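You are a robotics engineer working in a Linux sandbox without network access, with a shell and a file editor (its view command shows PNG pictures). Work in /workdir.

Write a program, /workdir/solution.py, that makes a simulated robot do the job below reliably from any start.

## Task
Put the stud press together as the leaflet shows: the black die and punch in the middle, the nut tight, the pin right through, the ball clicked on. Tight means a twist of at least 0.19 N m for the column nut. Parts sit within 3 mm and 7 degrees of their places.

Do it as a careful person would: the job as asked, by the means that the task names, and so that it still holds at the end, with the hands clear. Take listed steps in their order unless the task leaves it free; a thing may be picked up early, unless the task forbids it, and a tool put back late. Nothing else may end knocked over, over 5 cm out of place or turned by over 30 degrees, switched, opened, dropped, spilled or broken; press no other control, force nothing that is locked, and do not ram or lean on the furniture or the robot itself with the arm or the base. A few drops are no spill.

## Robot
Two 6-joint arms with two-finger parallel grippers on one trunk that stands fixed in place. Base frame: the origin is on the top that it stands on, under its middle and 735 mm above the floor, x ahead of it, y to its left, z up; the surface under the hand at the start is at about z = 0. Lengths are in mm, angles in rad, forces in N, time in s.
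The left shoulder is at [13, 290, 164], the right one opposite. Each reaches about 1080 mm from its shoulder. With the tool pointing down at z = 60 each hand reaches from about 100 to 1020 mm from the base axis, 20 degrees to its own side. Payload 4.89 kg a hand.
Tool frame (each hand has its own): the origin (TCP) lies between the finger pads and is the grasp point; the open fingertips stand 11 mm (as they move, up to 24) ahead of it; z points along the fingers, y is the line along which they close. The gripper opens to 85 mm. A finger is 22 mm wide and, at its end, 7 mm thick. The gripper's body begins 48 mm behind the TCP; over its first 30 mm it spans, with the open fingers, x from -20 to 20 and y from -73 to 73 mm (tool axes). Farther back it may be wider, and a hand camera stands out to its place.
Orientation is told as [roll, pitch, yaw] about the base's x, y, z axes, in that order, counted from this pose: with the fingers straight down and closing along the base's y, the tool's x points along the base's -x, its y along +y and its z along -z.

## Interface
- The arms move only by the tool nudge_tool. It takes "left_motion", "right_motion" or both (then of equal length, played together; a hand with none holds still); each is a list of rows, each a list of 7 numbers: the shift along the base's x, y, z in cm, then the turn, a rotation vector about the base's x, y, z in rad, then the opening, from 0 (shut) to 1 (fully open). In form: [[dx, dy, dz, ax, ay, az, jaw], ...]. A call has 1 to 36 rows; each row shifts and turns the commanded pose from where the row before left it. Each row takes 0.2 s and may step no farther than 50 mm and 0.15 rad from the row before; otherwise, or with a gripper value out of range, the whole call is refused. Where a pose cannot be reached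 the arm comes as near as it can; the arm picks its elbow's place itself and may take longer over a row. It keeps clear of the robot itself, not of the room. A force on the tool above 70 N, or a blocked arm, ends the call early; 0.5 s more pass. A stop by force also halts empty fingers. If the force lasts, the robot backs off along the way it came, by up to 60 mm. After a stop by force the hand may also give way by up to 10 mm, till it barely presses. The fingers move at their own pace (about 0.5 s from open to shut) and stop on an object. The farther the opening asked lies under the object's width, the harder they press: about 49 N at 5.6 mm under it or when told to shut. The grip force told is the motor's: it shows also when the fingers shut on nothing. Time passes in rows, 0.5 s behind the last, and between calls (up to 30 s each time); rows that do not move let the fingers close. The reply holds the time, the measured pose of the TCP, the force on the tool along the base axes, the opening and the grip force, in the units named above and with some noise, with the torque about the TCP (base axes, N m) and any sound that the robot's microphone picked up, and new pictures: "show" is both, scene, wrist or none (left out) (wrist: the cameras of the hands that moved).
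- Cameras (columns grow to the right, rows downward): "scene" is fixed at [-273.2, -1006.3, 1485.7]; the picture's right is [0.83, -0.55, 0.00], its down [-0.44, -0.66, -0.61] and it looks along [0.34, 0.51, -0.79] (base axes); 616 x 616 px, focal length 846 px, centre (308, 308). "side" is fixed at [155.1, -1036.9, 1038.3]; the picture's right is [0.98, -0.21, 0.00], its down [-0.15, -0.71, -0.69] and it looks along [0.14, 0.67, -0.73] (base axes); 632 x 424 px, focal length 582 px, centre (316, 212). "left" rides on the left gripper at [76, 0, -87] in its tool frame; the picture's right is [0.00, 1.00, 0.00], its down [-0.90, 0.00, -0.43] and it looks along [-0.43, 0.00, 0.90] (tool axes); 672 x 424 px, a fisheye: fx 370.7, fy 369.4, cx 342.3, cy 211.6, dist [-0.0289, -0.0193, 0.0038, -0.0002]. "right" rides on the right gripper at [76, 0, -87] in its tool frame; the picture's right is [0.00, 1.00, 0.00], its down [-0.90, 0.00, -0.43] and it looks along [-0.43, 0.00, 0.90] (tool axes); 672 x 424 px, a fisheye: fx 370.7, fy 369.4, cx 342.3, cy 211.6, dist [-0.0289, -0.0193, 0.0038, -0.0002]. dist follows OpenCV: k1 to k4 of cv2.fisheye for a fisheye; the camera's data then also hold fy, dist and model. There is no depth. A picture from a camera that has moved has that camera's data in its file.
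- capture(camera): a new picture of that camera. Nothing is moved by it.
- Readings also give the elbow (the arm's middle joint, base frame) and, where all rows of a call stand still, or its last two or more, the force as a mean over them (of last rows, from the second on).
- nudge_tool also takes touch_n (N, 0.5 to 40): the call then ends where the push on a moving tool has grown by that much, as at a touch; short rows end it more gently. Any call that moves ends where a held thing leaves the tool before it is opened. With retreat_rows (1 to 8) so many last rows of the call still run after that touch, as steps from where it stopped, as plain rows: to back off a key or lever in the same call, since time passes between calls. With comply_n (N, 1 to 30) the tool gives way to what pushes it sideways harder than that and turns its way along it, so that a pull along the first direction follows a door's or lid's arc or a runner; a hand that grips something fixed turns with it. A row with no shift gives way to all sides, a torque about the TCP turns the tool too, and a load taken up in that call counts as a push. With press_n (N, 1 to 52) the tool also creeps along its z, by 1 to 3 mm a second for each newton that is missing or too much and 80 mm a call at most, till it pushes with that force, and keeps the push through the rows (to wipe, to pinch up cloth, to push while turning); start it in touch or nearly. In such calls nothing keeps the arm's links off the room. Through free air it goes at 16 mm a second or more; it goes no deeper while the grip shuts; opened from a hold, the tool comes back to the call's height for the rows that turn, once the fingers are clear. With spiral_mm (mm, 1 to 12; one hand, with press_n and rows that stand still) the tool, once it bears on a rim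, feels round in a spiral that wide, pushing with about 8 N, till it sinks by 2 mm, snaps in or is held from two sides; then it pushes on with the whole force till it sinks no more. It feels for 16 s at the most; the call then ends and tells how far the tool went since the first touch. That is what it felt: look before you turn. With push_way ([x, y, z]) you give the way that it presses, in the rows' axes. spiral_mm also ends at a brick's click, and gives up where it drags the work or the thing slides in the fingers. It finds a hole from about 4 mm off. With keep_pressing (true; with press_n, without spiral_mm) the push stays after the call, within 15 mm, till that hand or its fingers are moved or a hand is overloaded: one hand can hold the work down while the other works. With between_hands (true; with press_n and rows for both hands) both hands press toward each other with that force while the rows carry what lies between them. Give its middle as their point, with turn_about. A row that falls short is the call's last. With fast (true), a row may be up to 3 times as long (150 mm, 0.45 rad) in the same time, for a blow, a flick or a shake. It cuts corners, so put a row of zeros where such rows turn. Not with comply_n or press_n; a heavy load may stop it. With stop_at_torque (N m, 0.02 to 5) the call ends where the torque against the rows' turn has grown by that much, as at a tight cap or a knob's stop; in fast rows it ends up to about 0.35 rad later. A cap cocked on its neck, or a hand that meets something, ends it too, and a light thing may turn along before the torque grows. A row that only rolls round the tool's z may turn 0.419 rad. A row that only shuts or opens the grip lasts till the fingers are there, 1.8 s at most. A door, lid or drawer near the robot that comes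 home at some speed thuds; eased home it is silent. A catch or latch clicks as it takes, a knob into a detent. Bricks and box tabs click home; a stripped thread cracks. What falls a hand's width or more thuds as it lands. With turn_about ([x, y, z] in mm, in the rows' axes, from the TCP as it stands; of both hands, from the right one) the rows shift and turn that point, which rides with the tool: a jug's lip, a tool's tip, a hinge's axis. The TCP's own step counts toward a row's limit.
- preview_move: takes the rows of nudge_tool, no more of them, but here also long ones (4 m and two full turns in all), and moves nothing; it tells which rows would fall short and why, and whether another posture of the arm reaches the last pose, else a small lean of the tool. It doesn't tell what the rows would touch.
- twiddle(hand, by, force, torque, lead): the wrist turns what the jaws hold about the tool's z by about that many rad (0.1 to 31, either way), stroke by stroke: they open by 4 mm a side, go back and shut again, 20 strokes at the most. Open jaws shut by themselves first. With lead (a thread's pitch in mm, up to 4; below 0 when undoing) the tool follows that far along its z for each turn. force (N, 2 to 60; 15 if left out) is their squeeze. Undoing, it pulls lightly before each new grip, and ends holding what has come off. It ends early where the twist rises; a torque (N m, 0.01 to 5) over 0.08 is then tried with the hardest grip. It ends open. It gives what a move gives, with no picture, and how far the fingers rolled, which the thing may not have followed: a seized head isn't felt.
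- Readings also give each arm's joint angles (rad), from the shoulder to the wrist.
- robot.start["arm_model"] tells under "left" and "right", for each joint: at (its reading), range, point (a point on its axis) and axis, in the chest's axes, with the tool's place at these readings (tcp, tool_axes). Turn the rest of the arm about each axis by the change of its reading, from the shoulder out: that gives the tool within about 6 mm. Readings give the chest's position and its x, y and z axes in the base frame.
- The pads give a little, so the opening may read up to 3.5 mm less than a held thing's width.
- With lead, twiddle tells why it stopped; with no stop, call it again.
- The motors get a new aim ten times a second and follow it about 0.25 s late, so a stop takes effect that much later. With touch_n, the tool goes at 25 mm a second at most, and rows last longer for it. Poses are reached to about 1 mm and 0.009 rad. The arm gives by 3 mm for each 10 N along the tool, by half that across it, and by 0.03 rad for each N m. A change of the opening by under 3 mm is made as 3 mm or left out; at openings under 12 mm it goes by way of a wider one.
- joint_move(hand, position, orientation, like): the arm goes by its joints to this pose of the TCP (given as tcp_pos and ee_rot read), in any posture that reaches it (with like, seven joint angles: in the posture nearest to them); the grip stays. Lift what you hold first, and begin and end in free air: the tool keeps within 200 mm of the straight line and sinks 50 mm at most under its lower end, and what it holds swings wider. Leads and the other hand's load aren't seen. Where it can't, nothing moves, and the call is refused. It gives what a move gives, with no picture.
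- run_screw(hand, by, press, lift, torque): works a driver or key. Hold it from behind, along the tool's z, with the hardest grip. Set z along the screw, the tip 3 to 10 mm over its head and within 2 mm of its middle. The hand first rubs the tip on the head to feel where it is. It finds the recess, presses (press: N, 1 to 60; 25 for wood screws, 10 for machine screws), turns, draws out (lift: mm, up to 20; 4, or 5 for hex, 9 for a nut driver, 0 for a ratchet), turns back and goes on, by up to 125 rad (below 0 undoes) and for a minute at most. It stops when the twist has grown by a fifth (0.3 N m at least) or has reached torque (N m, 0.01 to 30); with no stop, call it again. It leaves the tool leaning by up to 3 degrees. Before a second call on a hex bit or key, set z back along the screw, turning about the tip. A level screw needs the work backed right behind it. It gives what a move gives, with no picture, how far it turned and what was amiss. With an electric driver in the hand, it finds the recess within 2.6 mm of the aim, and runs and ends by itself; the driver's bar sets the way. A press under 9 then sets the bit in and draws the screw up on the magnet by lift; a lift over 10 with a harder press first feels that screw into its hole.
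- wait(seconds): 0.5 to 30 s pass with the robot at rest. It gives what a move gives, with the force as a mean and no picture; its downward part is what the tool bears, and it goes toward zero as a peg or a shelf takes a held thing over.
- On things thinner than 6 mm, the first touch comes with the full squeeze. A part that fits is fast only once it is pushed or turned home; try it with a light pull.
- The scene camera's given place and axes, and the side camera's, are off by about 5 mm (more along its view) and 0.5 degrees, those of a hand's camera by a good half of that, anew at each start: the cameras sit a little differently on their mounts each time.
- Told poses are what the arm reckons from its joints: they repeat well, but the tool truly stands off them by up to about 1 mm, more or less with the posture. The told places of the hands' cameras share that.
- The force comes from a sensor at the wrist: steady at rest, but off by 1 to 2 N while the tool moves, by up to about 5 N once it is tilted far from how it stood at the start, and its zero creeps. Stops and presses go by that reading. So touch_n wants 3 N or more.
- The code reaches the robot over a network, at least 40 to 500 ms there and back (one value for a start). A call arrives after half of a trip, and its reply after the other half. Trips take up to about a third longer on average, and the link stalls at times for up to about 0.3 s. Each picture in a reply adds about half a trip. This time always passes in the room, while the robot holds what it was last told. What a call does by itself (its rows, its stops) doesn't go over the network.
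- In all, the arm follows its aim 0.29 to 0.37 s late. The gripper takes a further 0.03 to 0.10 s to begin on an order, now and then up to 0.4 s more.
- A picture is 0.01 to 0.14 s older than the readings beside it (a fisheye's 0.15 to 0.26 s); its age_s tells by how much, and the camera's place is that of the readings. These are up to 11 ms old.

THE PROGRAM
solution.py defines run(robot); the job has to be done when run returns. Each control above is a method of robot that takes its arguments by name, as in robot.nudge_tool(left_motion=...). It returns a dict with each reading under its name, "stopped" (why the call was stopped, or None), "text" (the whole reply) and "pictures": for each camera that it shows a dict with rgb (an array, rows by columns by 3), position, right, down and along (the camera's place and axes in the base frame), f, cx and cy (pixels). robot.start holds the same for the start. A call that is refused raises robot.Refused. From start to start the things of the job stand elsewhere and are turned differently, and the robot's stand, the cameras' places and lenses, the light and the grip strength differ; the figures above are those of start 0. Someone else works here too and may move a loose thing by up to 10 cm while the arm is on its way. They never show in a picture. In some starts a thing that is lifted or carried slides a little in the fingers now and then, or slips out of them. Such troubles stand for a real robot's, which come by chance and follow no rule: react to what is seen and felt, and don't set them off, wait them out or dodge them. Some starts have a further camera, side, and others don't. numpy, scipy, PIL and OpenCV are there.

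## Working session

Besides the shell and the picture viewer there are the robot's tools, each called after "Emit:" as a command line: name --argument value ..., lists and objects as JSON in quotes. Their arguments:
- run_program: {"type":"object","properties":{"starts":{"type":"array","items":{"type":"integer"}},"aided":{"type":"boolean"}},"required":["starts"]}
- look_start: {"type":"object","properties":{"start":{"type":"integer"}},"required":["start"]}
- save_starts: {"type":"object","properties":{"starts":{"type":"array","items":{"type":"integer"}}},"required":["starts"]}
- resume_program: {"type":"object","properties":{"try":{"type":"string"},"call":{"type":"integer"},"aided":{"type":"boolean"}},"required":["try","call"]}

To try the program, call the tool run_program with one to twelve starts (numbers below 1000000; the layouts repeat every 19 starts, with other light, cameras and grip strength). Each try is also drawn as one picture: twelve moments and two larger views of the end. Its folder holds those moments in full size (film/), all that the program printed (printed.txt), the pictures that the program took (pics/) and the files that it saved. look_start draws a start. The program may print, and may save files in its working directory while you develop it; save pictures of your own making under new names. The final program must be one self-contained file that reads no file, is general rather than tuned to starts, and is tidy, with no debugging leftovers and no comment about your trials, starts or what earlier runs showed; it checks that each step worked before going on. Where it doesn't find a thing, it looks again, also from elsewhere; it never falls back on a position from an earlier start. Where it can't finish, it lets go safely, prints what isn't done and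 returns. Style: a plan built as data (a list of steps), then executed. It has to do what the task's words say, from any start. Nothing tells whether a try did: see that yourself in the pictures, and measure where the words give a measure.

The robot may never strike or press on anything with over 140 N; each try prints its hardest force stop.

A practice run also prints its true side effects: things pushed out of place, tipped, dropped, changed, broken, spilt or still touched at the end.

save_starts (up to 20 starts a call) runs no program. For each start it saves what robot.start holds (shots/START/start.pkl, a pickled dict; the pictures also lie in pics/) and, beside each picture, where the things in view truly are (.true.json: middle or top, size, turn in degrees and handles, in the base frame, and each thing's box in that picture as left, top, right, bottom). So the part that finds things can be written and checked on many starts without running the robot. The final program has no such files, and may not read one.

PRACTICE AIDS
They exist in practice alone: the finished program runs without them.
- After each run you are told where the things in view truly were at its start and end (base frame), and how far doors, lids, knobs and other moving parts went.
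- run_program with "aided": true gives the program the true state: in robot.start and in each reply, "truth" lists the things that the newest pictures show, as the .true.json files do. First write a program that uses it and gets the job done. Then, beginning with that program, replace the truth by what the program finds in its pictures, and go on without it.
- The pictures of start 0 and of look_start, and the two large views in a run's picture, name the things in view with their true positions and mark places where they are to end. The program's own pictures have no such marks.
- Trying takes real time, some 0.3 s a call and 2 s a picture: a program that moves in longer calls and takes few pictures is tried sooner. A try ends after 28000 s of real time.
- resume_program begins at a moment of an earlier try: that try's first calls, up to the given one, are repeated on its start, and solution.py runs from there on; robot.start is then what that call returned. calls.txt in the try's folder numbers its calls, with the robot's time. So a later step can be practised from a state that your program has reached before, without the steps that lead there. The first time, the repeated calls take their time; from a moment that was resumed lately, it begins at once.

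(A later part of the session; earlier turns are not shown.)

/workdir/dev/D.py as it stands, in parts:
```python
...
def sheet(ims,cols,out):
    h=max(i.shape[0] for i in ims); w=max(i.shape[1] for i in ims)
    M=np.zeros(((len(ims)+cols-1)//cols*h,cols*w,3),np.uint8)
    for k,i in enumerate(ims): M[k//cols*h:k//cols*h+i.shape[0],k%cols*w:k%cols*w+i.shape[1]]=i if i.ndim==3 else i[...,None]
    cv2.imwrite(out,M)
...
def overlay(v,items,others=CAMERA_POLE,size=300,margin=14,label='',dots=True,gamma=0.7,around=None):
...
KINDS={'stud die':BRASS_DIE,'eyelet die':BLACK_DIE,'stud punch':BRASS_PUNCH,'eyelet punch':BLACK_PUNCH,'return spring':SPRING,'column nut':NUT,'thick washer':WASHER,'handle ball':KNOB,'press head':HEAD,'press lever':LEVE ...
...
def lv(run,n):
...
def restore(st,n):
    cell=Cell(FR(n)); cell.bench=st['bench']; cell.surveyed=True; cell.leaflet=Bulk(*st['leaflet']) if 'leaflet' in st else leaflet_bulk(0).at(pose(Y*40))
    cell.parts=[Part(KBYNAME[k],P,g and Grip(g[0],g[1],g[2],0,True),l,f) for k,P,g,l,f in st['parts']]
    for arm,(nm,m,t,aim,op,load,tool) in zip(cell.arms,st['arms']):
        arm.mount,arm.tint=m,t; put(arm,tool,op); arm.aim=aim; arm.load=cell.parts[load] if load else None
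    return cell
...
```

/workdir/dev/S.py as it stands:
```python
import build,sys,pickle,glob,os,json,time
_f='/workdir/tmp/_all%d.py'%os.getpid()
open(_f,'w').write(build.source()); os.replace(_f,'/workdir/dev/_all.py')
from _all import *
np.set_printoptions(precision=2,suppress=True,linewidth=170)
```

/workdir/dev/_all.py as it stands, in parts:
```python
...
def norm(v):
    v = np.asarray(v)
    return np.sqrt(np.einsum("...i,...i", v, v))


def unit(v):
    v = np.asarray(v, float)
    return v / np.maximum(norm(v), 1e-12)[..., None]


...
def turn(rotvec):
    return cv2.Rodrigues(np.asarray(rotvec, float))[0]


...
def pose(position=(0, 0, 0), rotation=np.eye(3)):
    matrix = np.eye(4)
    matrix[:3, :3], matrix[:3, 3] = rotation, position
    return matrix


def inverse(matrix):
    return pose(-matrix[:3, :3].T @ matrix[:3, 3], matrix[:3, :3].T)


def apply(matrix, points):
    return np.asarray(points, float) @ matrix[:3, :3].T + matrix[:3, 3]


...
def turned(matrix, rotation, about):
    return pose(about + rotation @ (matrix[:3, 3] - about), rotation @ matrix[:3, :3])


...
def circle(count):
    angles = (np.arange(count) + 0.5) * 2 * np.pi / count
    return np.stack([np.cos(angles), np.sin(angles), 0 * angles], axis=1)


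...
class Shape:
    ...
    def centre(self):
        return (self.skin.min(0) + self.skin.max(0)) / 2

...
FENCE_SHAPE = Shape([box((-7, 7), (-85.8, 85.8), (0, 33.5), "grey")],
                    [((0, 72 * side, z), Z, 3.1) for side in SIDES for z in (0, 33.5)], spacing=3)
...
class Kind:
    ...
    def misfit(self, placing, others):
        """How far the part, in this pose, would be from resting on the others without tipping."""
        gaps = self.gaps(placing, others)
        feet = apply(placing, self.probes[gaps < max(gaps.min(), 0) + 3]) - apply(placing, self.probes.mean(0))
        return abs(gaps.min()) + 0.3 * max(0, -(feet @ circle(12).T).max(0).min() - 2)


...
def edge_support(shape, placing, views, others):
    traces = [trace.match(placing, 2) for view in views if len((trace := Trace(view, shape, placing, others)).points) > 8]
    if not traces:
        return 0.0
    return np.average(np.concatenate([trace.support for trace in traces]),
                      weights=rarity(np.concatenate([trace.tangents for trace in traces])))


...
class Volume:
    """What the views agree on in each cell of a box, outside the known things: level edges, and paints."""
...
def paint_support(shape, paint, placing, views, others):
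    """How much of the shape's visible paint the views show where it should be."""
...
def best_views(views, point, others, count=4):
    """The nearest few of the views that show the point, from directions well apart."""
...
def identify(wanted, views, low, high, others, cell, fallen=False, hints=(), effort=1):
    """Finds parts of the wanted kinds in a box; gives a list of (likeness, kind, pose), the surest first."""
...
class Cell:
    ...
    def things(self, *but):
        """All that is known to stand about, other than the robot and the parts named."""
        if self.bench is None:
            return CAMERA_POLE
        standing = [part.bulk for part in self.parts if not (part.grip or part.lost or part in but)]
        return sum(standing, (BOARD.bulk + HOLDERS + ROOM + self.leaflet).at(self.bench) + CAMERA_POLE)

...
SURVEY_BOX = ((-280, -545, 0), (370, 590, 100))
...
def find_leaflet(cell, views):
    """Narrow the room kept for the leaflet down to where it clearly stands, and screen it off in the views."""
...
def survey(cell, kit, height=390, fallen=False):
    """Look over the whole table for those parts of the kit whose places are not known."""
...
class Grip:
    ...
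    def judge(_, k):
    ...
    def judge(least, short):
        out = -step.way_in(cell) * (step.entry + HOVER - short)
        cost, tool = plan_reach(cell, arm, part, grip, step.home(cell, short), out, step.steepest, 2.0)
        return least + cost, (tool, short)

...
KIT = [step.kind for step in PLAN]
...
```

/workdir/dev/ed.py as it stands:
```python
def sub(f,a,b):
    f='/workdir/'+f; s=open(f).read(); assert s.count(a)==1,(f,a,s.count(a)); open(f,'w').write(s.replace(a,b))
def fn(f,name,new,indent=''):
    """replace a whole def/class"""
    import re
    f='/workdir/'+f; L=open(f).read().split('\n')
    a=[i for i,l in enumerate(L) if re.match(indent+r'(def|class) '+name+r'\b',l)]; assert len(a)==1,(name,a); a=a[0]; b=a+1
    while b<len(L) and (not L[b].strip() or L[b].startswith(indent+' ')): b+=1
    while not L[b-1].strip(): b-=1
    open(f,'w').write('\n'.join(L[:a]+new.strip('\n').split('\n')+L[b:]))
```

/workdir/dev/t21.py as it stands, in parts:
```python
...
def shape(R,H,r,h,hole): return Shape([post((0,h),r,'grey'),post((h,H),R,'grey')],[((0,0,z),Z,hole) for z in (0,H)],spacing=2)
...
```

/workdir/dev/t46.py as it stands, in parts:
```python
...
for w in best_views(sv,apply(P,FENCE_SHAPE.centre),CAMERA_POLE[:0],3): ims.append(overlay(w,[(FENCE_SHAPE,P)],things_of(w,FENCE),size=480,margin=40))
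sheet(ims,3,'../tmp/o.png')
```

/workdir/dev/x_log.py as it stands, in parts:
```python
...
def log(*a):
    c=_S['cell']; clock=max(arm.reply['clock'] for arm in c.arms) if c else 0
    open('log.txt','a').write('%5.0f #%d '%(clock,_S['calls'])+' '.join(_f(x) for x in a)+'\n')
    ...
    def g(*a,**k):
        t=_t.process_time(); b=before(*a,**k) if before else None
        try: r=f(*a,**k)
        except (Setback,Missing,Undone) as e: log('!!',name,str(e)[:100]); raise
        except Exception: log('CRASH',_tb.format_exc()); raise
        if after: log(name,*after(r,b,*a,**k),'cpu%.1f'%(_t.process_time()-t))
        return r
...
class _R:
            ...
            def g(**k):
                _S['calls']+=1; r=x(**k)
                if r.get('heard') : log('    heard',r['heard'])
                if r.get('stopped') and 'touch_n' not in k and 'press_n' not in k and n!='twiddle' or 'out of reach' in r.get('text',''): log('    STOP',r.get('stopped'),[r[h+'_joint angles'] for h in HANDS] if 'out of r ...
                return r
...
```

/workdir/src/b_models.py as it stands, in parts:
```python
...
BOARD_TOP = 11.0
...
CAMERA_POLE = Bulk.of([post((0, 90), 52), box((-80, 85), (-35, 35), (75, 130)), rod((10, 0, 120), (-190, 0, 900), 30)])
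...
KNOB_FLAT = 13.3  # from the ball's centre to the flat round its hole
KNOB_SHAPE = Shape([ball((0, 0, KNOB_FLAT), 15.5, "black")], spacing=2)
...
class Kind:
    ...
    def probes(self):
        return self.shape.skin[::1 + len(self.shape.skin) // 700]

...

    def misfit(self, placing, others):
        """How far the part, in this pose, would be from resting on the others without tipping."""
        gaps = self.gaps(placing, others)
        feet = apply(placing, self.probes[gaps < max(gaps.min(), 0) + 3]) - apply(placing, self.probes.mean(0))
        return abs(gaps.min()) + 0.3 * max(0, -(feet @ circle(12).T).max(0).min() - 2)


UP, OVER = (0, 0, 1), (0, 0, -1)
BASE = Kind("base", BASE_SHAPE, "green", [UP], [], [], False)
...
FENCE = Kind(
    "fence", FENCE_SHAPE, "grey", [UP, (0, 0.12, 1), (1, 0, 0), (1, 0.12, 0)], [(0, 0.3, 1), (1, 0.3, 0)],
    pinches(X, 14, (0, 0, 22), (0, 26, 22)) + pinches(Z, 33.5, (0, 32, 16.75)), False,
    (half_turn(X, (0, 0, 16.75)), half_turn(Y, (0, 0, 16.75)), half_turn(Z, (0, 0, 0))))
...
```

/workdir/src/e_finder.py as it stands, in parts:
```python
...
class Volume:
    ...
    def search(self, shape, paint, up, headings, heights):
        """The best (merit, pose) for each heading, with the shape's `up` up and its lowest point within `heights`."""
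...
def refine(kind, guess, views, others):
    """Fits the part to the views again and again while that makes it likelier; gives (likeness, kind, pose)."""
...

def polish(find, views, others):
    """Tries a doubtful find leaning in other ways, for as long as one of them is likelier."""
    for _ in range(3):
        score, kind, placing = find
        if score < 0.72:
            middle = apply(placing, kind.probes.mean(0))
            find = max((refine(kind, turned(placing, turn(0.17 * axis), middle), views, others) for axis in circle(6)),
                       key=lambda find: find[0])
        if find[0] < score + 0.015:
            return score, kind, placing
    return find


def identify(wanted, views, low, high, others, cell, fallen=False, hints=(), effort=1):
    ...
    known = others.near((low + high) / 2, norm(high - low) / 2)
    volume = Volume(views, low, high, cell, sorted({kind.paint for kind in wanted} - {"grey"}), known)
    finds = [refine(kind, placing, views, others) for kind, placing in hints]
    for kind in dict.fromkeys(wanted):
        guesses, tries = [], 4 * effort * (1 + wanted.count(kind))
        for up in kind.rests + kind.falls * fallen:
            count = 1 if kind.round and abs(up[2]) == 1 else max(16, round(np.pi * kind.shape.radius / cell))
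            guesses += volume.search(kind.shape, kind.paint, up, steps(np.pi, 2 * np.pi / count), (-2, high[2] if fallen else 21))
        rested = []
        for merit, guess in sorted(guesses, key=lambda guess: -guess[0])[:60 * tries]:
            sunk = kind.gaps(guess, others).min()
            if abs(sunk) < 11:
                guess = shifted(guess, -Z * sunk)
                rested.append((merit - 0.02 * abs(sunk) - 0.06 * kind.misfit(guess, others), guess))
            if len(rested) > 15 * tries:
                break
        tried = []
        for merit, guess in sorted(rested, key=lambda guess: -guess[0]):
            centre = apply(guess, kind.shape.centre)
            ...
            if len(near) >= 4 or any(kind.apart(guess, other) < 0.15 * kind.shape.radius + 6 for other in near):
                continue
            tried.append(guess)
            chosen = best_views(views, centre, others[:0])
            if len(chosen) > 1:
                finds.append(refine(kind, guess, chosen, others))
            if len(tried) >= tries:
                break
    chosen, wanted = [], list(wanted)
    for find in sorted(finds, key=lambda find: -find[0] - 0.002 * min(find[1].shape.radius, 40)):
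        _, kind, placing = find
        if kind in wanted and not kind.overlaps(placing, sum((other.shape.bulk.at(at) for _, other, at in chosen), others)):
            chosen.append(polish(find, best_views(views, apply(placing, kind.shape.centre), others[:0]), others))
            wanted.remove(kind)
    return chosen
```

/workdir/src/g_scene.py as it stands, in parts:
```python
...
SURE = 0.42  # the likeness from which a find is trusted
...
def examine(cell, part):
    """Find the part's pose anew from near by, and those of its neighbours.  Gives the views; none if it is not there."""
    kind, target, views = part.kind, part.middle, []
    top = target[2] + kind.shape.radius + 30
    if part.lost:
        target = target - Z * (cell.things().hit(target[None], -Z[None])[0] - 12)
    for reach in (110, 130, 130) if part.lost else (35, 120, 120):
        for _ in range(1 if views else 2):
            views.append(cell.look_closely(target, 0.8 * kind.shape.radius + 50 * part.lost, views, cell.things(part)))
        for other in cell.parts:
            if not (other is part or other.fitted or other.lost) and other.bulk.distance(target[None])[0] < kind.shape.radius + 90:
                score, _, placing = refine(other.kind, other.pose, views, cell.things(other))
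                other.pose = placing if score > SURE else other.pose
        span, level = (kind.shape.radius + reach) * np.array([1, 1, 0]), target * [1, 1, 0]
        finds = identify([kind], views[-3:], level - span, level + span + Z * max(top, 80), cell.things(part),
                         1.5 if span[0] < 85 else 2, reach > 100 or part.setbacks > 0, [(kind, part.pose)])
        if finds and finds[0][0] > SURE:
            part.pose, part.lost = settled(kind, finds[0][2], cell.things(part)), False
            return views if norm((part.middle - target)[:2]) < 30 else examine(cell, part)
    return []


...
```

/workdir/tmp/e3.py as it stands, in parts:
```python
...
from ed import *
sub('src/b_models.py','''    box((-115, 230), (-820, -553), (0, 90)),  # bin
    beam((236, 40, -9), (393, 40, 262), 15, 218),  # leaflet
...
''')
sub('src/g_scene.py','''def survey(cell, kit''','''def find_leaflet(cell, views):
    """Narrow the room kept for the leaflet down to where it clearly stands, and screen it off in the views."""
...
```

View /workdir/tmp/o.png

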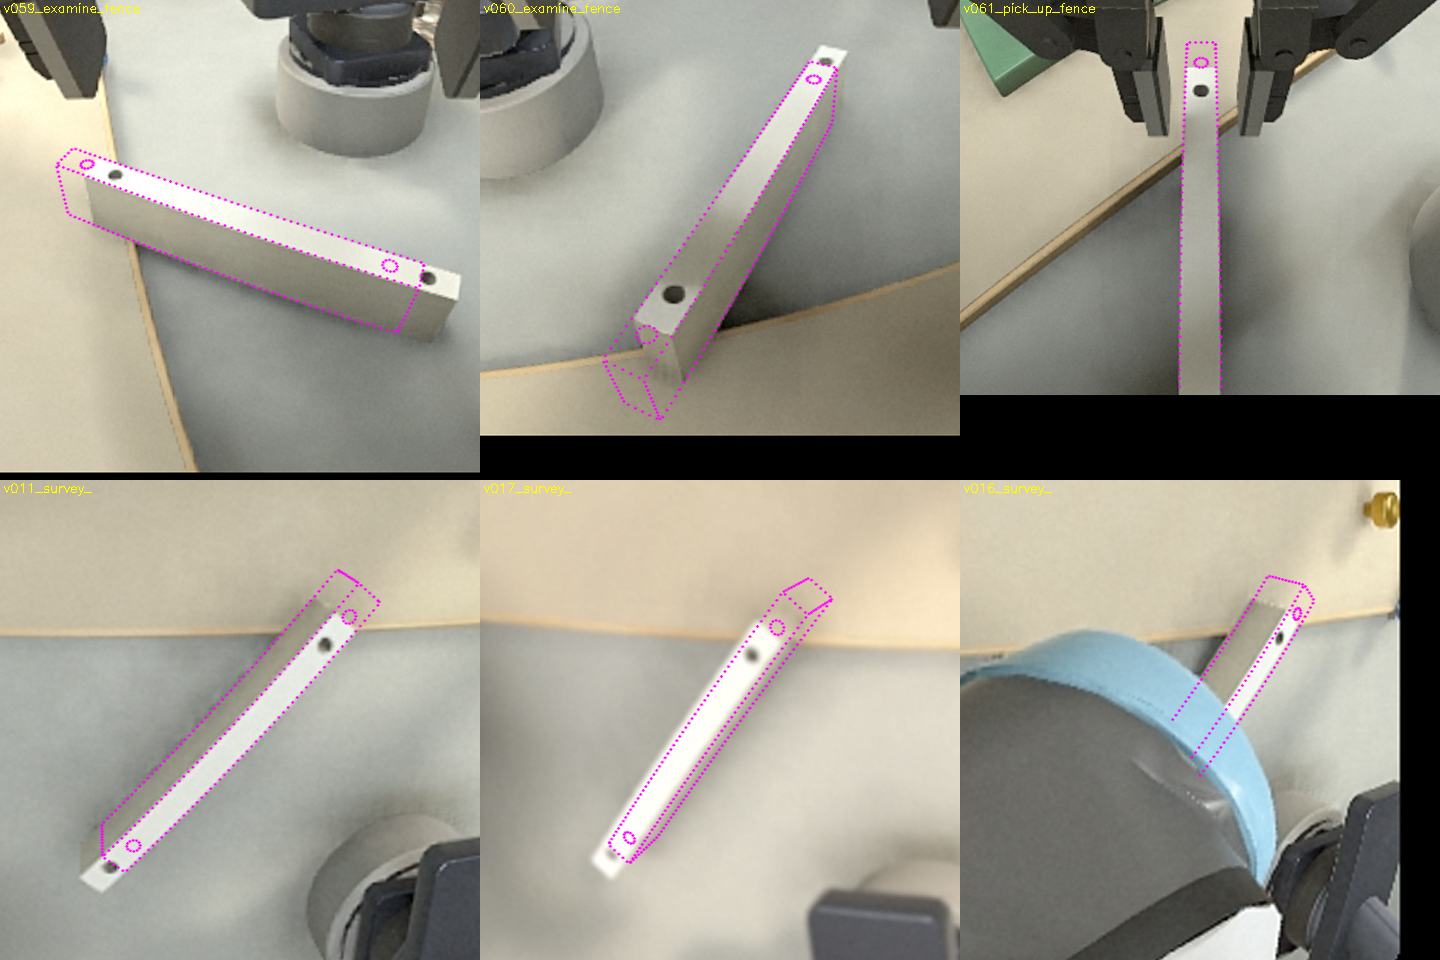

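```bash
cd /workdir/dev && cat > t47.py <<'EOF'
"""offline survey regression"""
from D import *
import _all
def load(run):
    fs=sorted(glob.glob(f'../runs/{run}/v0[0-2]*_survey_.pkl'))
    vs=[lv(run,int(os.path.basename(f)[1:4])) for f in fs]; cell=restore(vs[-1].state,int(run.split('start')[1])); cell.surveyed=False
    T={}
    for v in vs:
        v.screen=v.screen[[i for i in range(len(v.screen.half)) if abs(v.screen.half[i,0,1]-218)>.1]]
        for t in v.truth or []:
            if t['name'] in KINDS: T[t['name'],round(t['centre'][0]/3),round(t['centre'][1]/3)]=t
    return vs,cell,list(T.values())
if __name__=='__main__':
  for run in sys.argv[1:]:
    vs,cell,T=load(run); it=iter(vs); cell.look=lambda *a:next(it,None); S={}
    idf=identify
    def i2(*a,**k):
        r=idf(*a,**k); S.update({id(f[2]):f[0] for f in r}); return r
    _all.identify=i2; t=time.time(); survey(cell,KIT); _all.identify=idf
    J=judge([(S[id(p.pose)],p.kind,p.pose) for p in cell.parts[1:]],T)
    print(run,len(T),'%.0fs'%(time.time()-t),'BAD',[(j[0],j[1] and round(j[1]),j[1] and round(j[4],2)) for j in J if j[1] is None or j[1]>5],'low',[(j[0],round(j[4],2)) for j in J if j[1] and j[1]<=5 and j[4]<0.56],flush=True)
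EOF
(python3 t47.py 020_start{15,3,2,10,4,7,12,17} > ../tmp/a.txt & python3 t47.py 020_start18 017_start{1,5,8,9,14} 016_start{0,6} > ../tmp/b.txt; wait); cat ../tmp/a.txt ../tmp/b.txt | sed 's/np.float64//g'
```

```text
020_start15 16 51s BAD [('fence', 241, (0.35))] low [('brass die', (0.49))]
020_start3 16 29s BAD [] low []
020_start2 16 41s BAD [] low [('spring', (0.47))]
020_start10 16 34s BAD [] low []
020_start4 16 35s BAD [] low [('brass punch', (0.56))]
020_start7 16 49s BAD [('fence', 56, (0.46)), ('pin', 43, (0.54))] low [('spring', (0.29))]
020_start12 16 28s BAD [] low [('brass punch', (0.56))]
020_start17 16 34s BAD [] low [('brass punch', (0.48))]
020_start18 16 32s BAD [] low [('brass punch', (0.56))]
017_start1 16 45s BAD [('brass die', 10, (0.33))] low []
017_start5 16 28s BAD [] low []
017_start8 16 29s BAD [] low []
017_start9 16 43s BAD [] low []
017_start14 16 28s BAD [] low []
016_start0 16 36s BAD [('brass die', 9, (0.38))] low []
016_start6 16 31s BAD [] low [('brass die', (0.55)), ('brass punch', (0.56))]
```

```bash
cd /workdir/dev && cat > t48.py <<'EOF'
from t47 import *
import _all
run,name=sys.argv[1:3]
vs,cell,T=load(run); find_leaflet(cell,vs); t=[t for t in T if name in t['name']][0]; kind=KINDS[t['name']]; print(t)
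rf=refine
def r2(k,g,v,o):
    r=rf(k,g,v,o)
    d=norm(apply(g,k.shape.centre)-t['centre'])
    if d<90: print('  guess',apply(g,k.shape.centre).round(),'d %.0f'%d,g[2,:3],'->%.2f'%r[0],'d %.0f'%norm(apply(r[2],k.shape.centre)-t['centre']),[x.name[:4] for x in v])
    else: print('  far %.2f'%r[0],apply(g,k.shape.centre).round())
    return r
_all.refine=r2
se=Volume.search
def s2(self,shape,paint,up,*a):
    G=list(se(self,shape,paint,up,*a)); G.sort(key=lambda g:-g[0])
    near=[(i,round(g[0],2),round(norm(apply(g[1],shape.centre)-t['centre']))) for i,g in enumerate(G) if norm(apply(g[1],shape.centre)-t['centre'])<30]
    print('up',np.round(up,2),'best %.2f'%G[0][0],len(G),near[:6]); return G
Volume.search=s2
f=identify([kind],vs,*apply(cell.bench,SURVEY_BOX),cell.things(),2.5,effort=1)
print([(round(x[0],2),apply(x[2],kind.shape.centre)) for x in f])
EOF
python3 t48.py 020_start15 fence | sed 's/np.float[36][24]//g' | cut -c1-220 | head -30; python3 t48.py 020_start7 fence | sed 's/np.float[36][24]//g' | cut -c1-220 | head -22
```

```text
{'name': 'edge fence', 'centre': [103.0, 111.0, 23.0], 'size': [172.0, 14.0, 34.0], 'yaw': -41.0, 'tilt': 5, 'foot_top_z': [0.0, 47.0]}
up [0 0 1] best 0.55 550 [(0, (0.55), 7), (1, (0.54), 3), (2, (0.53), 5), (3, (0.46), 7), (4, (0.46), 5), (5, (0.46), 7)]
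up [0.   0.12 1.  ] best 0.52 550 [(0, (0.52), 4), (1, (0.46), 15), (2, (0.44), 14), (3, (0.42), 11), (4, (0.42), 10), (5, (0.41), 16)]
up [1 0 0] best 0.47 550 [(2, (0.46), 15), (4, (0.46), 15), (5, (0.45), 15), (11, (0.43), 15), (23, (0.41), 26), (27, (0.4), 22)]
up [1.   0.12 0.  ] best 0.46 550 [(3, (0.42), 4), (8, (0.4), 8), (11, (0.39), 10), (16, (0.38), 16), (19, (0.38), 7), (29, (0.36), 14)]
  far 0.23 [466.  39.  18.]
  far 0.31 [305. 238.  18.]
  far 0.28 [466.  64.  18.]
  guess [ 93. 102.  17.] d 15 [0. 0. 1.] ->0.31 d 13 ['v011', 'v017', 'v016', 'v022']
  far 0.14 [ 369. -186.   18.]
  far 0.37 [302. 272.  18.]
  far 0.33 [465.  21.  18.]
  guess [ 88. 126.  20.] d 22 [0. 0. 1.] ->-0.08 d 23 ['v011', 'v017', 'v022']
  far 0.26 [303. 270.  18.]
  far 0.39 [303. 270.  18.]
  far 0.37 [303. 270.  18.]
  far 0.32 [303. 270.  18.]
  far 0.36 [303. 270.  18.]
  far 0.21 [303. 270.  18.]
  far 0.26 [303. 270.  17.]
  far 0.39 [303. 270.  17.]
  far 0.33 [303. 270.  17.]
  far 0.20 [303. 270.  18.]
  far 0.35 [303. 270.  17.]
  far 0.21 [303. 270.  17.]
[((0.39), array([303.12, 270.35,  17.48]))]
{'name': 'edge fence', 'centre': [111.0, 69.0, 7.0], 'size': [172.0, 14.0, 34.0], 'yaw': -85.0, 'tilt': 90, 'foot_top_z': [0.0, 14.0]}
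up [0 0 1] best 0.36 550 [(2, (0.36), 22), (4, (0.36), 28), (15, (0.34), 29), (20, (0.33), 25), (34, (0.32), 21), (59, (0.3), 23)]
up [0.   0.12 1.  ] best 0.34 550 [(20, (0.29), 29), (57, (0.27), 24), (61, (0.27), 29), (88, (0.26), 23), (89, (0.26), 29), (109, (0.25), 29)]
up [1 0 0] best 0.80 550 [(0, (0.8), 3), (1, (0.76), 3), (2, (0.71), 2), (3, (0.7), 2), (4, (0.61), 17), (5, (0.58), 16)]
up [1.   0.12 0.  ] best 0.67 550 [(0, (0.67), 8), (1, (0.66), 8), (2, (0.65), 8), (3, (0.52), 9), (4, (0.51), 15), (5, (0.5), 9)]
  guess [108.  69.   7.] d 3 [1. 0. 0.] ->0.64 d 3 ['v011', 'v017', 'v016', 'v022']
  far 0.45 [466. 283.  18.]
  guess [116.  70.   7.] d 6 [1. 0. 0.] ->0.25 d 6 ['v011', 'v017', 'v016', 'v022']
  guess [106.  99.   7.] d 31 [1. 0. 0.] ->0.21 d 33 ['v011', 'v017', 'v016', 'v015']
  far 0.43 [461. 198.  18.]
  guess [120.  24.   7.] d 46 [1. 0. 0.] ->0.25 d 46 ['v011', 'v017', 'v016', 'v022']
  guess [129.  77.  17.] d 22 [0. 0. 1.] ->0.03 d 21 ['v011', 'v017', 'v016', 'v015']
  far 0.17 [467. -82.  18.]
  far 0.37 [466. 282.  22.]
  far 0.48 [466. 282.  22.]
  far 0.31 [466. 282.  22.]
  far 0.38 [466. 282.  22.]
  far 0.48 [466. 282.  22.]
  far 0.35 [466. 282.  22.]
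  far 0.33 [466. 282.  22.]
  far 0.48 [466. 282.  22.]
  far 0.31 [466. 282.  22.]
```

```bash
cd /workdir/dev && python3 t48.py 020_start7 fence | sed 's/np.float[36][24]//g' | cut -c1-220 | tail -3; grep -h survey ../runs/020_start7/log.txt | head -1 | cut -c1-600;  python3 t48.py 020_start7 pin | sed 's/np.float[36][24]//g' | cut -c1-220 | grep -v "^  far" | head -12; grep -h "examine fence" ../runs/0{16,17,20}_start*/log.txt | awk '{print $(NF-1),$NF}' | sort | tr '\n' ' '
```

```text
  far 0.45 [466. 282.  22.]
  far 0.32 [466. 282.  22.]
[((0.48), array([465.54, 281.77,  22.1 ]))]
   78 #24 survey ball[464 354 25]/1 spring[449 -378 21]/2 nut[345 359 19]/5 lever[418 -221 58]/0 bpunch[321 -282 43]/0 washer[279 336 22]/3 punch[306 -245 42]/1 head[399 187 47]/1 die[210 -229 21]/70 punch[232 -89 42]/5 bdie[143 -265 11]/7 spring[135 -55 7]/89 pin[401 -386 26]/90 die[147 -130 12]/14 fence[151 102 28]/10 spring[470 26 21]/95 cpu49.4
{'name': 'pivot pin', 'centre': [400.0, -344.0, 27.0], 'size': [21.0, 21.0, 60.0], 'yaw': 24.0, 'tilt': 91, 'foot_top_z': [16.0, 39.0]}
up [1. 0. 0.] best 1.02 142 [(0, (1.02), 2), (1, (1.01), 3), (4, (0.96), 29), (10, (0.93), 6), (13, (0.92), 3), (24, (0.89), 29)]
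up [0.99 0.   0.15] best 1.10 130 [(0, (1.1), 2), (1, (1.05), 4), (8, (0.97), 7), (12, (0.97), 5), (15, (0.95), 9), (16, (0.94), 28)]
  guess [ 380. -364.   27.] d 29 [1. 0. 0.] ->0.36 d 30 ['v021', 'v018', 'v020', 'v022']
  guess [ 401. -386.   27.] d 42 [1. 0. 0.] ->0.54 d 43 ['v021', 'v020', 'v018', 'v022']
  guess [ 421. -363.   25.] d 28 [0.99 0.   0.15] ->0.36 d 29 ['v021', 'v019', 'v020', 'v018']
  guess [ 401. -386.   24.] d 42 [ 0.99 -0.08  0.15] ->0.51 d 42 ['v021', 'v020', 'v018', 'v022']
  guess [ 401. -386.   26.] d 43 [ 0.99 -0.17  0.01] ->0.53 d 43 ['v021', 'v020', 'v018', 'v022']
  guess [ 401. -386.   27.] d 42 [ 0.99 -0.09 -0.14] ->0.53 d 42 ['v021', 'v020', 'v018', 'v022']
  guess [ 401. -386.   27.] d 42 [ 0.99  0.08 -0.14] ->0.53 d 43 ['v021', 'v020', 'v018', 'v022']
  guess [ 401. -386.   26.] d 43 [0.99 0.17 0.  ] ->0.54 d 43 ['v021', 'v020', 'v018', 'v022']
  guess [ 401. -386.   24.] d 42 [0.99 0.09 0.15] ->0.51 d 42 ['v021', 'v020', 'v018', 'v022']
[0.25] cpu41.6 [0.3] cpu53.4 [0.45] cpu2.9 [0.77] cpu1.6 [0.79] cpu1.9 [0.79] cpu2.0 [0.82] cpu3.0 [0.85] cpu1.9 [0.85] cpu4.2 [0.86] cpu2.0 [0.86] cpu2.1 [0.86] cpu2.1 [0.86] cpu2.6 [0.87] cpu1.8 [0.88] cpu1.9 [0.88] cpu2.8 [0.88] cpu3.0 [0.89] cpu2.0 [0.89] cpu2.0 [0.91] cpu7.2 [0.91] cpu7.4 [0.91] cpu7.6 [0.92] cpu6.1 [0.94] cpu2.4 [0.9] cpu1.8 [0.9] cpu2.8 [0.9] cpu3.3 
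```

```bash
cd /workdir && cat > tmp/e4.py <<'EOF'
import sys; sys.path.insert(0,'/workdir/dev')
from ed import *
sub('src/b_models.py','[UP, (0, 0.12, 1), (1, 0, 0), (1, 0.12, 0)]','[UP, (0, 0.1, 1), (1, 0, 0), (1, 0.1, 0)]')
fn('src/e_finder.py','polish','''
def polish(find, views, others):
    """Tries a doubtful find leaning in other ways, and a fence slid along itself, for as long as that makes it likelier."""
    for _ in range(3):
        score, kind, placing = find
        if score < 0.72:
            guesses = [turned(placing, turn(0.17 * axis), apply(placing, kind.probes.mean(0))) for axis in circle(6)]
            guesses += [placing @ pose(Y * slide) for slide in (-30, -18, -8, 8, 18, 30) if kind is FENCE]
            find = max((refine(kind, guess, views, others) for guess in guesses), key=lambda find: find[0])
        if find[0] < score + 0.015:
            return score, kind, placing
    return find
''')
sub('src/e_finder.py','''        rested = []
        for merit, guess in sorted(guesses, key=lambda guess: -guess[0])[:60 * tries]:
''','''        guesses.sort(key=lambda guess: -guess[0])
        rested = guesses[:2]
        for merit, guess in guesses[2:60 * tries]:
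''')
sub('src/e_finder.py','''    chosen, wanted = [], list(wanted)
''','''    chosen, wanted, standing = [], list(wanted), others[others.centre[:, 0, 2] > BOARD_TOP]
''')
sub('src/e_finder.py','for _, other, at in chosen), others))','for _, other, at in chosen), standing))')
EOF
python3 tmp/e4.py; python3 - <<'EOF'
import re,glob,collections
S=collections.defaultdict(list)
for f in glob.glob('/workdir/runs/0[12][0679]_start*/log.txt'):
    for l in open(f):
        m=re.search(r' examine (.*?) \[(.*?)\] .*tilt (\d+) \[([\d.]+)\]',l)
        if m and m[2]: S[m[1]].append((float(m[4]),f.split('/')[3][:3]+'/'+f.split('start')[1].split('/')[0],int(m[3])))
for k,v in S.items(): print(k,len(v),sorted(v)[:4])
EOF
cd dev; (python3 t47.py 020_start{15,3,2,10,4,7,12,17} > ../tmp/a.txt & python3 t47.py 020_start18 017_start{1,5,8,9,14} 016_start{0,6} > ../tmp/b.txt; wait); cat ../tmp/a.txt ../tmp/b.txt | sed 's/np.float64//g'
```

```text
brass die 52 [(0.73, '016/5', 90), (0.73, '016/6', 0), (0.74, '017/14', 63), (0.75, '020/3', 68)]
black die 31 [(0.75, '020/15', 0), (0.75, '020/7', 0), (0.77, '017/5', 64), (0.77, '017/5', 66)]
fence 25 [(0.45, '020/15', 5), (0.77, '016/4', 0), (0.79, '020/18', 90), (0.79, '020/4', 0)]
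head 27 [(0.45, '017/8', 0), (0.45, '017/8', 0), (0.61, '020/7', 0), (0.64, '016/4', 0)]
washer 19 [(0.73, '016/4', 0), (0.73, '020/4', 0), (0.81, '017/14', 0), (0.81, '017/9', 0)]
nut 21 [(0.64, '020/7', 0), (0.7, '020/12', 0), (0.7, '020/18', 0), (0.71, '016/1', 0)]
spring 68 [(0.49, '020/2', 21), (0.61, '016/4', 0), (0.62, '016/0', 90), (0.62, '016/0', 90)]
brass punch 40 [(0.7, '017/8', 65), (0.74, '017/1', 0), (0.75, '016/5', 0), (0.75, '017/14', 0)]
black punch 49 [(0.44, '016/1', 90), (0.44, '016/3', 90), (0.45, '016/1', 90), (0.45, '016/3', 72)]
lever 19 [(0.72, '020/17', 0), (0.74, '017/8', 9), (0.75, '017/1', 0), (0.75, '017/1', 0)]
pin 16 [(0.66, '020/15', 94), (0.67, '017/5', 90), (0.68, '016/0', 90), (0.69, '020/10', 90)]
ball 18 [(0.81, '020/10', 0), (0.81, '020/10', 0), (0.82, '017/8', 0), (0.85, '017/9', 8)]
020_start15 16 56s BAD [('fence', 545, (0.43))] low [('brass die', (0.55))]
020_start3 16 32s BAD [] low []
020_start2 16 41s BAD [] low [('spring', (0.49))]
020_start10 16 37s BAD [] low []
020_start4 16 32s BAD [] low [('brass punch', (0.54))]
020_start7 16 30s BAD [] low []
020_start12 16 32s BAD [] low [('brass punch', (0.56))]
020_start17 16 36s BAD [] low [('brass punch', (0.45))]
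020_start18 16 35s BAD [] low [('brass punch', (0.55))]
017_start1 16 45s BAD [] low []
017_start5 16 28s BAD [] low []
017_start8 16 32s BAD [] low []
017_start9 16 40s BAD [] low []
017_start14 16 27s BAD [] low []
016_start0 16 35s BAD [] low []
016_start6 16 32s BAD [] low [('brass punch', (0.55))]
```

```bash
cd /workdir/dev && python3 t48.py 020_start15 fence | sed 's/np.float[36][24]//g' | cut -c1-200 | head -14; cat > t49.py <<'EOF'
from t47 import *
vs,cell,T=load('020_start15'); find_leaflet(cell,vs); others=cell.things()
v=lv('020_start15',61); P=[p for p in v.parts if p[0] is FENCE][0][1]
cl=[lv('020_start15',n) for n in (59,60)]
f=polish(refine(FENCE,P,cl,others),cl,others); print('close',f[0],apply(f[2],FENCE_SHAPE.centre),f[2][2,:3],FENCE.misfit(f[2],others))
ch=best_views(vs,apply(f[2],FENCE_SHAPE.centre),others[:0])
g=refine(FENCE,f[2],ch,others); print('survey',g[0],apply(g[2],FENCE_SHAPE.centre),FENCE.misfit(g[2],others),[round(edge_support(FENCE_SHAPE,g[2],[w],others),2) for w in ch],paint_support(FENCE_SHAPE,'grey',g[2],ch,others))
sheet([overlay(w,[(FENCE_SHAPE,g[2])],others,size=380,margin=15) for w in ch],4,'../tmp/o.png')
EOF
python3 t49.py; grep -n "STEP 4 " -A8 ../runs/017_start8/log.txt | cut -c1-150;  grep -n "examine spring" -A6 ../runs/020_start2/log.txt | cut -c1-150 | sed -n 8,30p
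```

```text
{'name': 'edge fence', 'centre': [103.0, 111.0, 23.0], 'size': [172.0, 14.0, 34.0], 'yaw': -41.0, 'tilt': 5, 'foot_top_z': [0.0, 47.0]}
up [0 0 1] best 0.55 550 [(0, (0.55), 7), (1, (0.54), 3), (2, (0.53), 5), (3, (0.46), 7), (4, (0.46), 5), (5, (0.46), 7)]
up [0.  0.1 1. ] best 0.52 550 [(0, (0.52), 2), (1, (0.47), 15), (2, (0.44), 15), (3, (0.44), 7), (4, (0.42), 11), (5, (0.41), 12)]
up [1 0 0] best 0.47 550 [(2, (0.46), 15), (4, (0.46), 15), (5, (0.45), 15), (11, (0.43), 15), (23, (0.41), 26), (27, (0.4), 22)]
up [1.  0.1 0. ] best 0.43 550 [(0, (0.43), 8), (5, (0.4), 7), (7, (0.4), 8), (20, (0.37), 4), (23, (0.37), 7), (31, (0.36), 14)]
  guess [109. 109.  27.] d 7 [0. 0. 1.] ->0.06 d 5 ['v011', 'v017', 'v016', 'v022']
  far 0.23 [466.  39.  18.]
  far 0.31 [305. 238.  18.]
  far 0.28 [466.  64.  18.]
  guess [103. 108.  16.] d 8 [ 1.   0.1 -0. ] ->-0.12 d 7 ['v011', 'v017', 'v016', 'v022']
  guess [ 93. 102.  17.] d 15 [0. 0. 1.] ->0.31 d 13 ['v011', 'v017', 'v016', 'v022']
  far 0.14 [ 369. -186.   18.]
  far 0.37 [302. 272.  18.]
  far 0.26 [303. 270.  18.]
close 0.8845359090703571 [102.42 110.18  22.77] [-0.05  0.07  1.  ] 0.4213001540741983
survey 0.12812774944096977 [102.64 111.68  24.92] 17.45622126448319 [np.float64(0.62), np.float64(0.56), np.float64(0.7), np.float64(0.7)] 0.9462805607595569
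49:  284 #94 == STEP 4 head rss 293
50-  291 #96 examine head ['v048', 'v049'] [431.4 230.2 47.5] moved 0.72 tilt 0 [0.68] cpu3.7
51-  291 #96 choose_pick left lean 0 w 36.60 cost 0.12 mid [-0.3 0.0 30.0] rel 0 cpu0.2
52-  298 #98 !! pick_up the head is no longer where it was
53-  343 #103 examine head ['v053', 'v054'] [342.1 205.5 47.6] moved 0.66 tilt 0 [0.69] cpu46.7
54-  343 #103 examine head ['v053', 'v054'] [342.1 205.5 47.6] moved 92.72 tilt 0 [0.69] cpu73.4
55-  343 #103 choose_pick left lean 0 w 36.60 cost 0.12 mid [-0.3 0.0 30.0] rel 0 cpu0.2
56-  376 #105     like 0.69
57-  380 #107 reach_in corr [0.1 -0.1 -0.1] miss [0.1 -0.0 0.2]  cpu0.0
--
109:  736 #168 examine spring ['v075', 'v076'] [215.1 -71.5 23.2] moved 0.35 tilt 0 [0.84] cpu0.9
110-  736 #168 choose_pick right lean 0 w 16 cost 0.18 mid [0.0 -0.0 19.1] rel 0 cpu0.2
111-  743 #170     like 0.91
112-  746 #172 reach_in corr [0.2 -0.6 -0.0] miss [-0.1 0.6 -0.0]  cpu0.0
113-  752 #174 pick_up width 16.40 F [0.4 0.9 -0.8] cpu0.1
114-  754 #175 measure_hold v078 d [1.4 0.1 0.4] rot 0.05 sup 0.95 cpu0.1
115-  754 #175 line_up drift [-0.2 -0.0 0.3 2.5] short 0.00 lean 0 yaw 0.78 cpu0.4
--
119:  772 #182 examine spring ['v080', 'v081'] [354.5 -442.7 14.1] moved 10.03 tilt 21 [0.49] cpu1.6
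120-  772 #182 choose_pick right lean 13 w 16 cost 0.40 mid [-0.9 -0.0 24.0] rel 15 cpu0.2
121-  778 #184     like 0.40
122-  784 #187 !! reach_in the hand met something on its way to the spring
123-  784 #187 !! pick_up the hand met something on its way to the spring
124:  791 #189 examine spring ['v083', 'v084'] [357.9 -447.6 7.3] moved 9.03 tilt 82 [0.78] cpu1.0
125-  791 #189 choose_pick left lean 37 w 16 cost 1.15 mid [4.7 -0.0 25.1] rel 45 cpu1.2
126-  803 #192     like 0.91
127-  807 #194 reach_in corr [-0.2 -1.9 0.1] miss [0.3 0.2 0.3]  cpu0.0
128-  812 #196 pick_up width 15.60 F [-0.5 -0.1 -2.5] cpu0.4
129-  817 #197 measure_hold v086 d [1.5 -0.4 1.1] rot -0.08 sup 0.80 cpu0.2
130-  817 #197 line_up drift [-0.3 0.0 0.5 2.4] short 0.00 lean 45 yaw -1.05 cpu0.6
```

View /workdir/tmp/o.png

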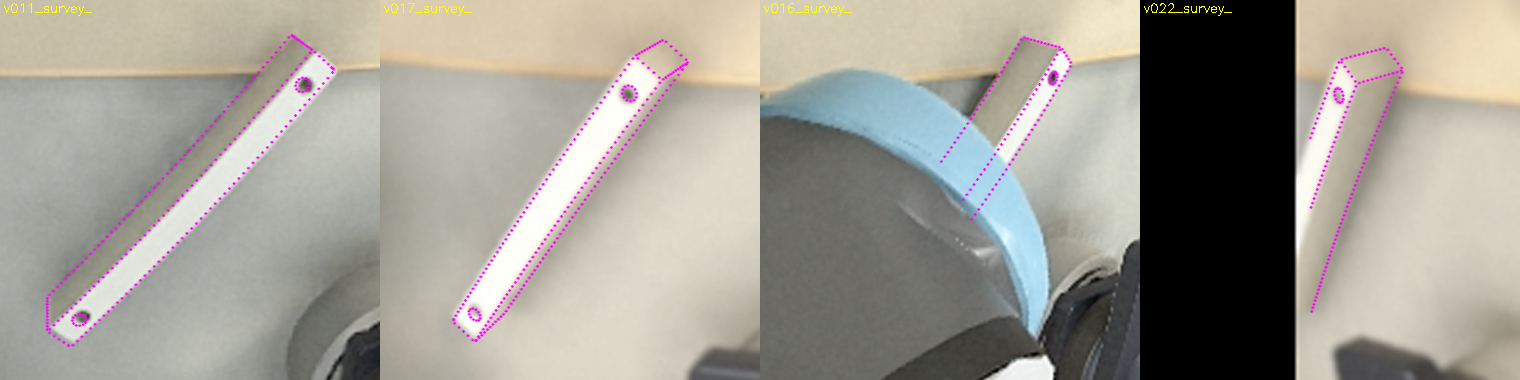

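```bash
cd /workdir && cat > tmp/e5.py <<'EOF'
import sys; sys.path.insert(0,'/workdir/dev')
from ed import *
fn('src/b_models.py','misfit','''
    def misfit(self, placing, others):
        """How far the part, in this pose, would be from resting on the others without tipping."""
        gaps = self.gaps(placing, others)
        outside = (self.probes - self.probes.mean(0)) @ placing[:3, :3].T @ circle(12).T > -2
        drop = np.where(outside, gaps[:, None], 30).min(0).max() - max(gaps.min(), 0)
        return abs(gaps.min()) + 0.7 * max(0, drop - 3)
''','    ')
sub('src/g_scene.py','''    for reach in (110, 130, 130) if part.lost else (35, 120, 120):
''','''    for reach, least in ((110 if part.lost else 35, 0.58), (125, 0.52), (125, SURE)):
''')
sub('src/g_scene.py','if finds and finds[0][0] > SURE:','if finds and finds[0][0] > least:')
EOF
python3 tmp/e5.py; cd dev; (python3 t47.py 020_start{15,3,2,10,4,7,12,17} > ../tmp/a.txt & python3 t47.py 020_start18 017_start{1,5,8,9,14} 016_start{0,6} > ../tmp/b.txt; wait); cat ../tmp/a.txt ../tmp/b.txt | sed 's/np.float64//g'
cat > t50.py <<'EOF'
from D import *
ims=[]
for it in sys.argv[1:]:
    run,a,b=it.split(':')
    for n in range(int(a),int(b)+1):
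        v=lv(run,n); st=v.state; arm=[x for x in st['arms'] if x[5]]
        if not arm or 'inspect' not in v.name: continue
        arm=arm[0]; hold=st['parts'][arm[5]][2][0]; T=arm[6]@hold
        t=[t for t in v.truth or [] if 'ball' in t['name']]
        ims.append(overlay(v,[(KNOB_SHAPE,T)],CAMERA_POLE,size=250,margin=10,dots=False,gamma=.45,label=f"{run[9:]} {n} {'own' if arm[0]==v.arm.name else ''} {t and t[0]['tilt']}"))
        print(run,n,arm[0],'hole guess tool',-hold[:3,2],'view dir tool',unit(apply(inverse(arm[6]),v.eye)-apply(hold,Z*KNOB_FLAT)),'tool z up %.2f'%arm[6][2,2],t and (t[0]['tilt'],t[0]['yaw']))
sheet(ims,6,'../tmp/o.png')
EOF
python3 t50.py 020_start4:115:128 020_start10:118:128
```

```text
020_start15 16 45s BAD [] low [('brass die', (0.55))]
020_start3 16 29s BAD [] low []
020_start2 16 43s BAD [] low [('spring', (0.49))]
020_start10 16 41s BAD [] low []
020_start4 16 36s BAD [] low [('brass punch', (0.54))]
020_start7 16 33s BAD [] low []
020_start12 16 30s BAD [] low [('brass punch', (0.56))]
020_start17 16 36s BAD [] low [('brass punch', (0.45))]
020_start18 16 36s BAD [] low [('brass punch', (0.55))]
017_start1 16 42s BAD [] low []
017_start5 16 32s BAD [] low []
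017_start8 16 33s BAD [] low []
017_start9 16 44s BAD [] low []
017_start14 16 27s BAD [] low []
016_start0 16 36s BAD [] low []
016_start6 16 32s BAD [] low [('brass punch', (0.55))]
020_start4 115 left hole guess tool [-0. -0.  1.] view dir tool [ 0.6  -0.01 -0.8 ] tool z up -1.00 (78, -4.0)
020_start4 116 left hole guess tool [-0. -0.  1.] view dir tool [ 0.29 -0.35  0.89] tool z up -0.57 (88, 88.0)
020_start4 117 left hole guess tool [-0.72  0.59  0.35] view dir tool [-0.85  0.53  0.05] tool z up -0.72 (108, 59.0)
020_start4 118 left hole guess tool [-0.41  0.72 -0.57] view dir tool [-0.56  0.4  -0.72] tool z up -0.87 (94, 14.0)
020_start4 120 right hole guess tool [-0.5  -0.    0.87] view dir tool [ 0.6   0.01 -0.8 ] tool z up -0.13 (64, 101.0)
020_start4 121 right hole guess tool [-0.5  -0.    0.87] view dir tool [-0.78  0.23  0.59] tool z up -0.65 (43, 74.0)
020_start4 122 right hole guess tool [0.78 0.62 0.11] view dir tool [0.86 0.5  0.11] tool z up -0.65 (133, 111.0)
020_start4 127 left hole guess tool [ 0.5  -0.    0.87] view dir tool [ 0.59 -0.01 -0.81] tool z up -0.72 (78, -45.0)
020_start4 128 left hole guess tool [ 0.5  -0.    0.87] view dir tool [0.72 0.36 0.6 ] tool z up -0.57 (83, 146.0)
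020_start10 118 left hole guess tool [-0. -0.  1.] view dir tool [ 0.62  0.02 -0.79] tool z up -1.00 (77, -87.0)
020_start10 119 left hole guess tool [-0.  0.  1.] view dir tool [ 0.27 -0.37  0.89] tool z up -0.34 (36, -39.0)
020_start10 120 left hole guess tool [ 0.05 -0.95  0.29] view dir tool [-0.04 -0.74  0.67] tool z up -0.57 (73, -72.0)
020_start10 122 right hole guess tool [-0.26 -0.    0.97] view dir tool [ 0.6  0.  -0.8] tool z up -0.80 (90, 122.0)
020_start10 123 right hole guess tool [-0.26 -0.    0.97] view dir tool [-0.71 -0.05  0.7 ] tool z up -0.65 (114, 92.0)
020_start10 125 left hole guess tool [-0. -0.  1.] view dir tool [ 0.63  0.01 -0.78] tool z up -0.44 (30, 76.0)
020_start10 126 left hole guess tool [ 0. -0.  1.] view dir tool [ 0.28 -0.36  0.89] tool z up -0.33 (55, 44.0)
020_start10 127 left hole guess tool [-0.6  -0.17  0.78] view dir tool [-0.91  0.07  0.4 ] tool z up -0.58 (94, 173.0)
```

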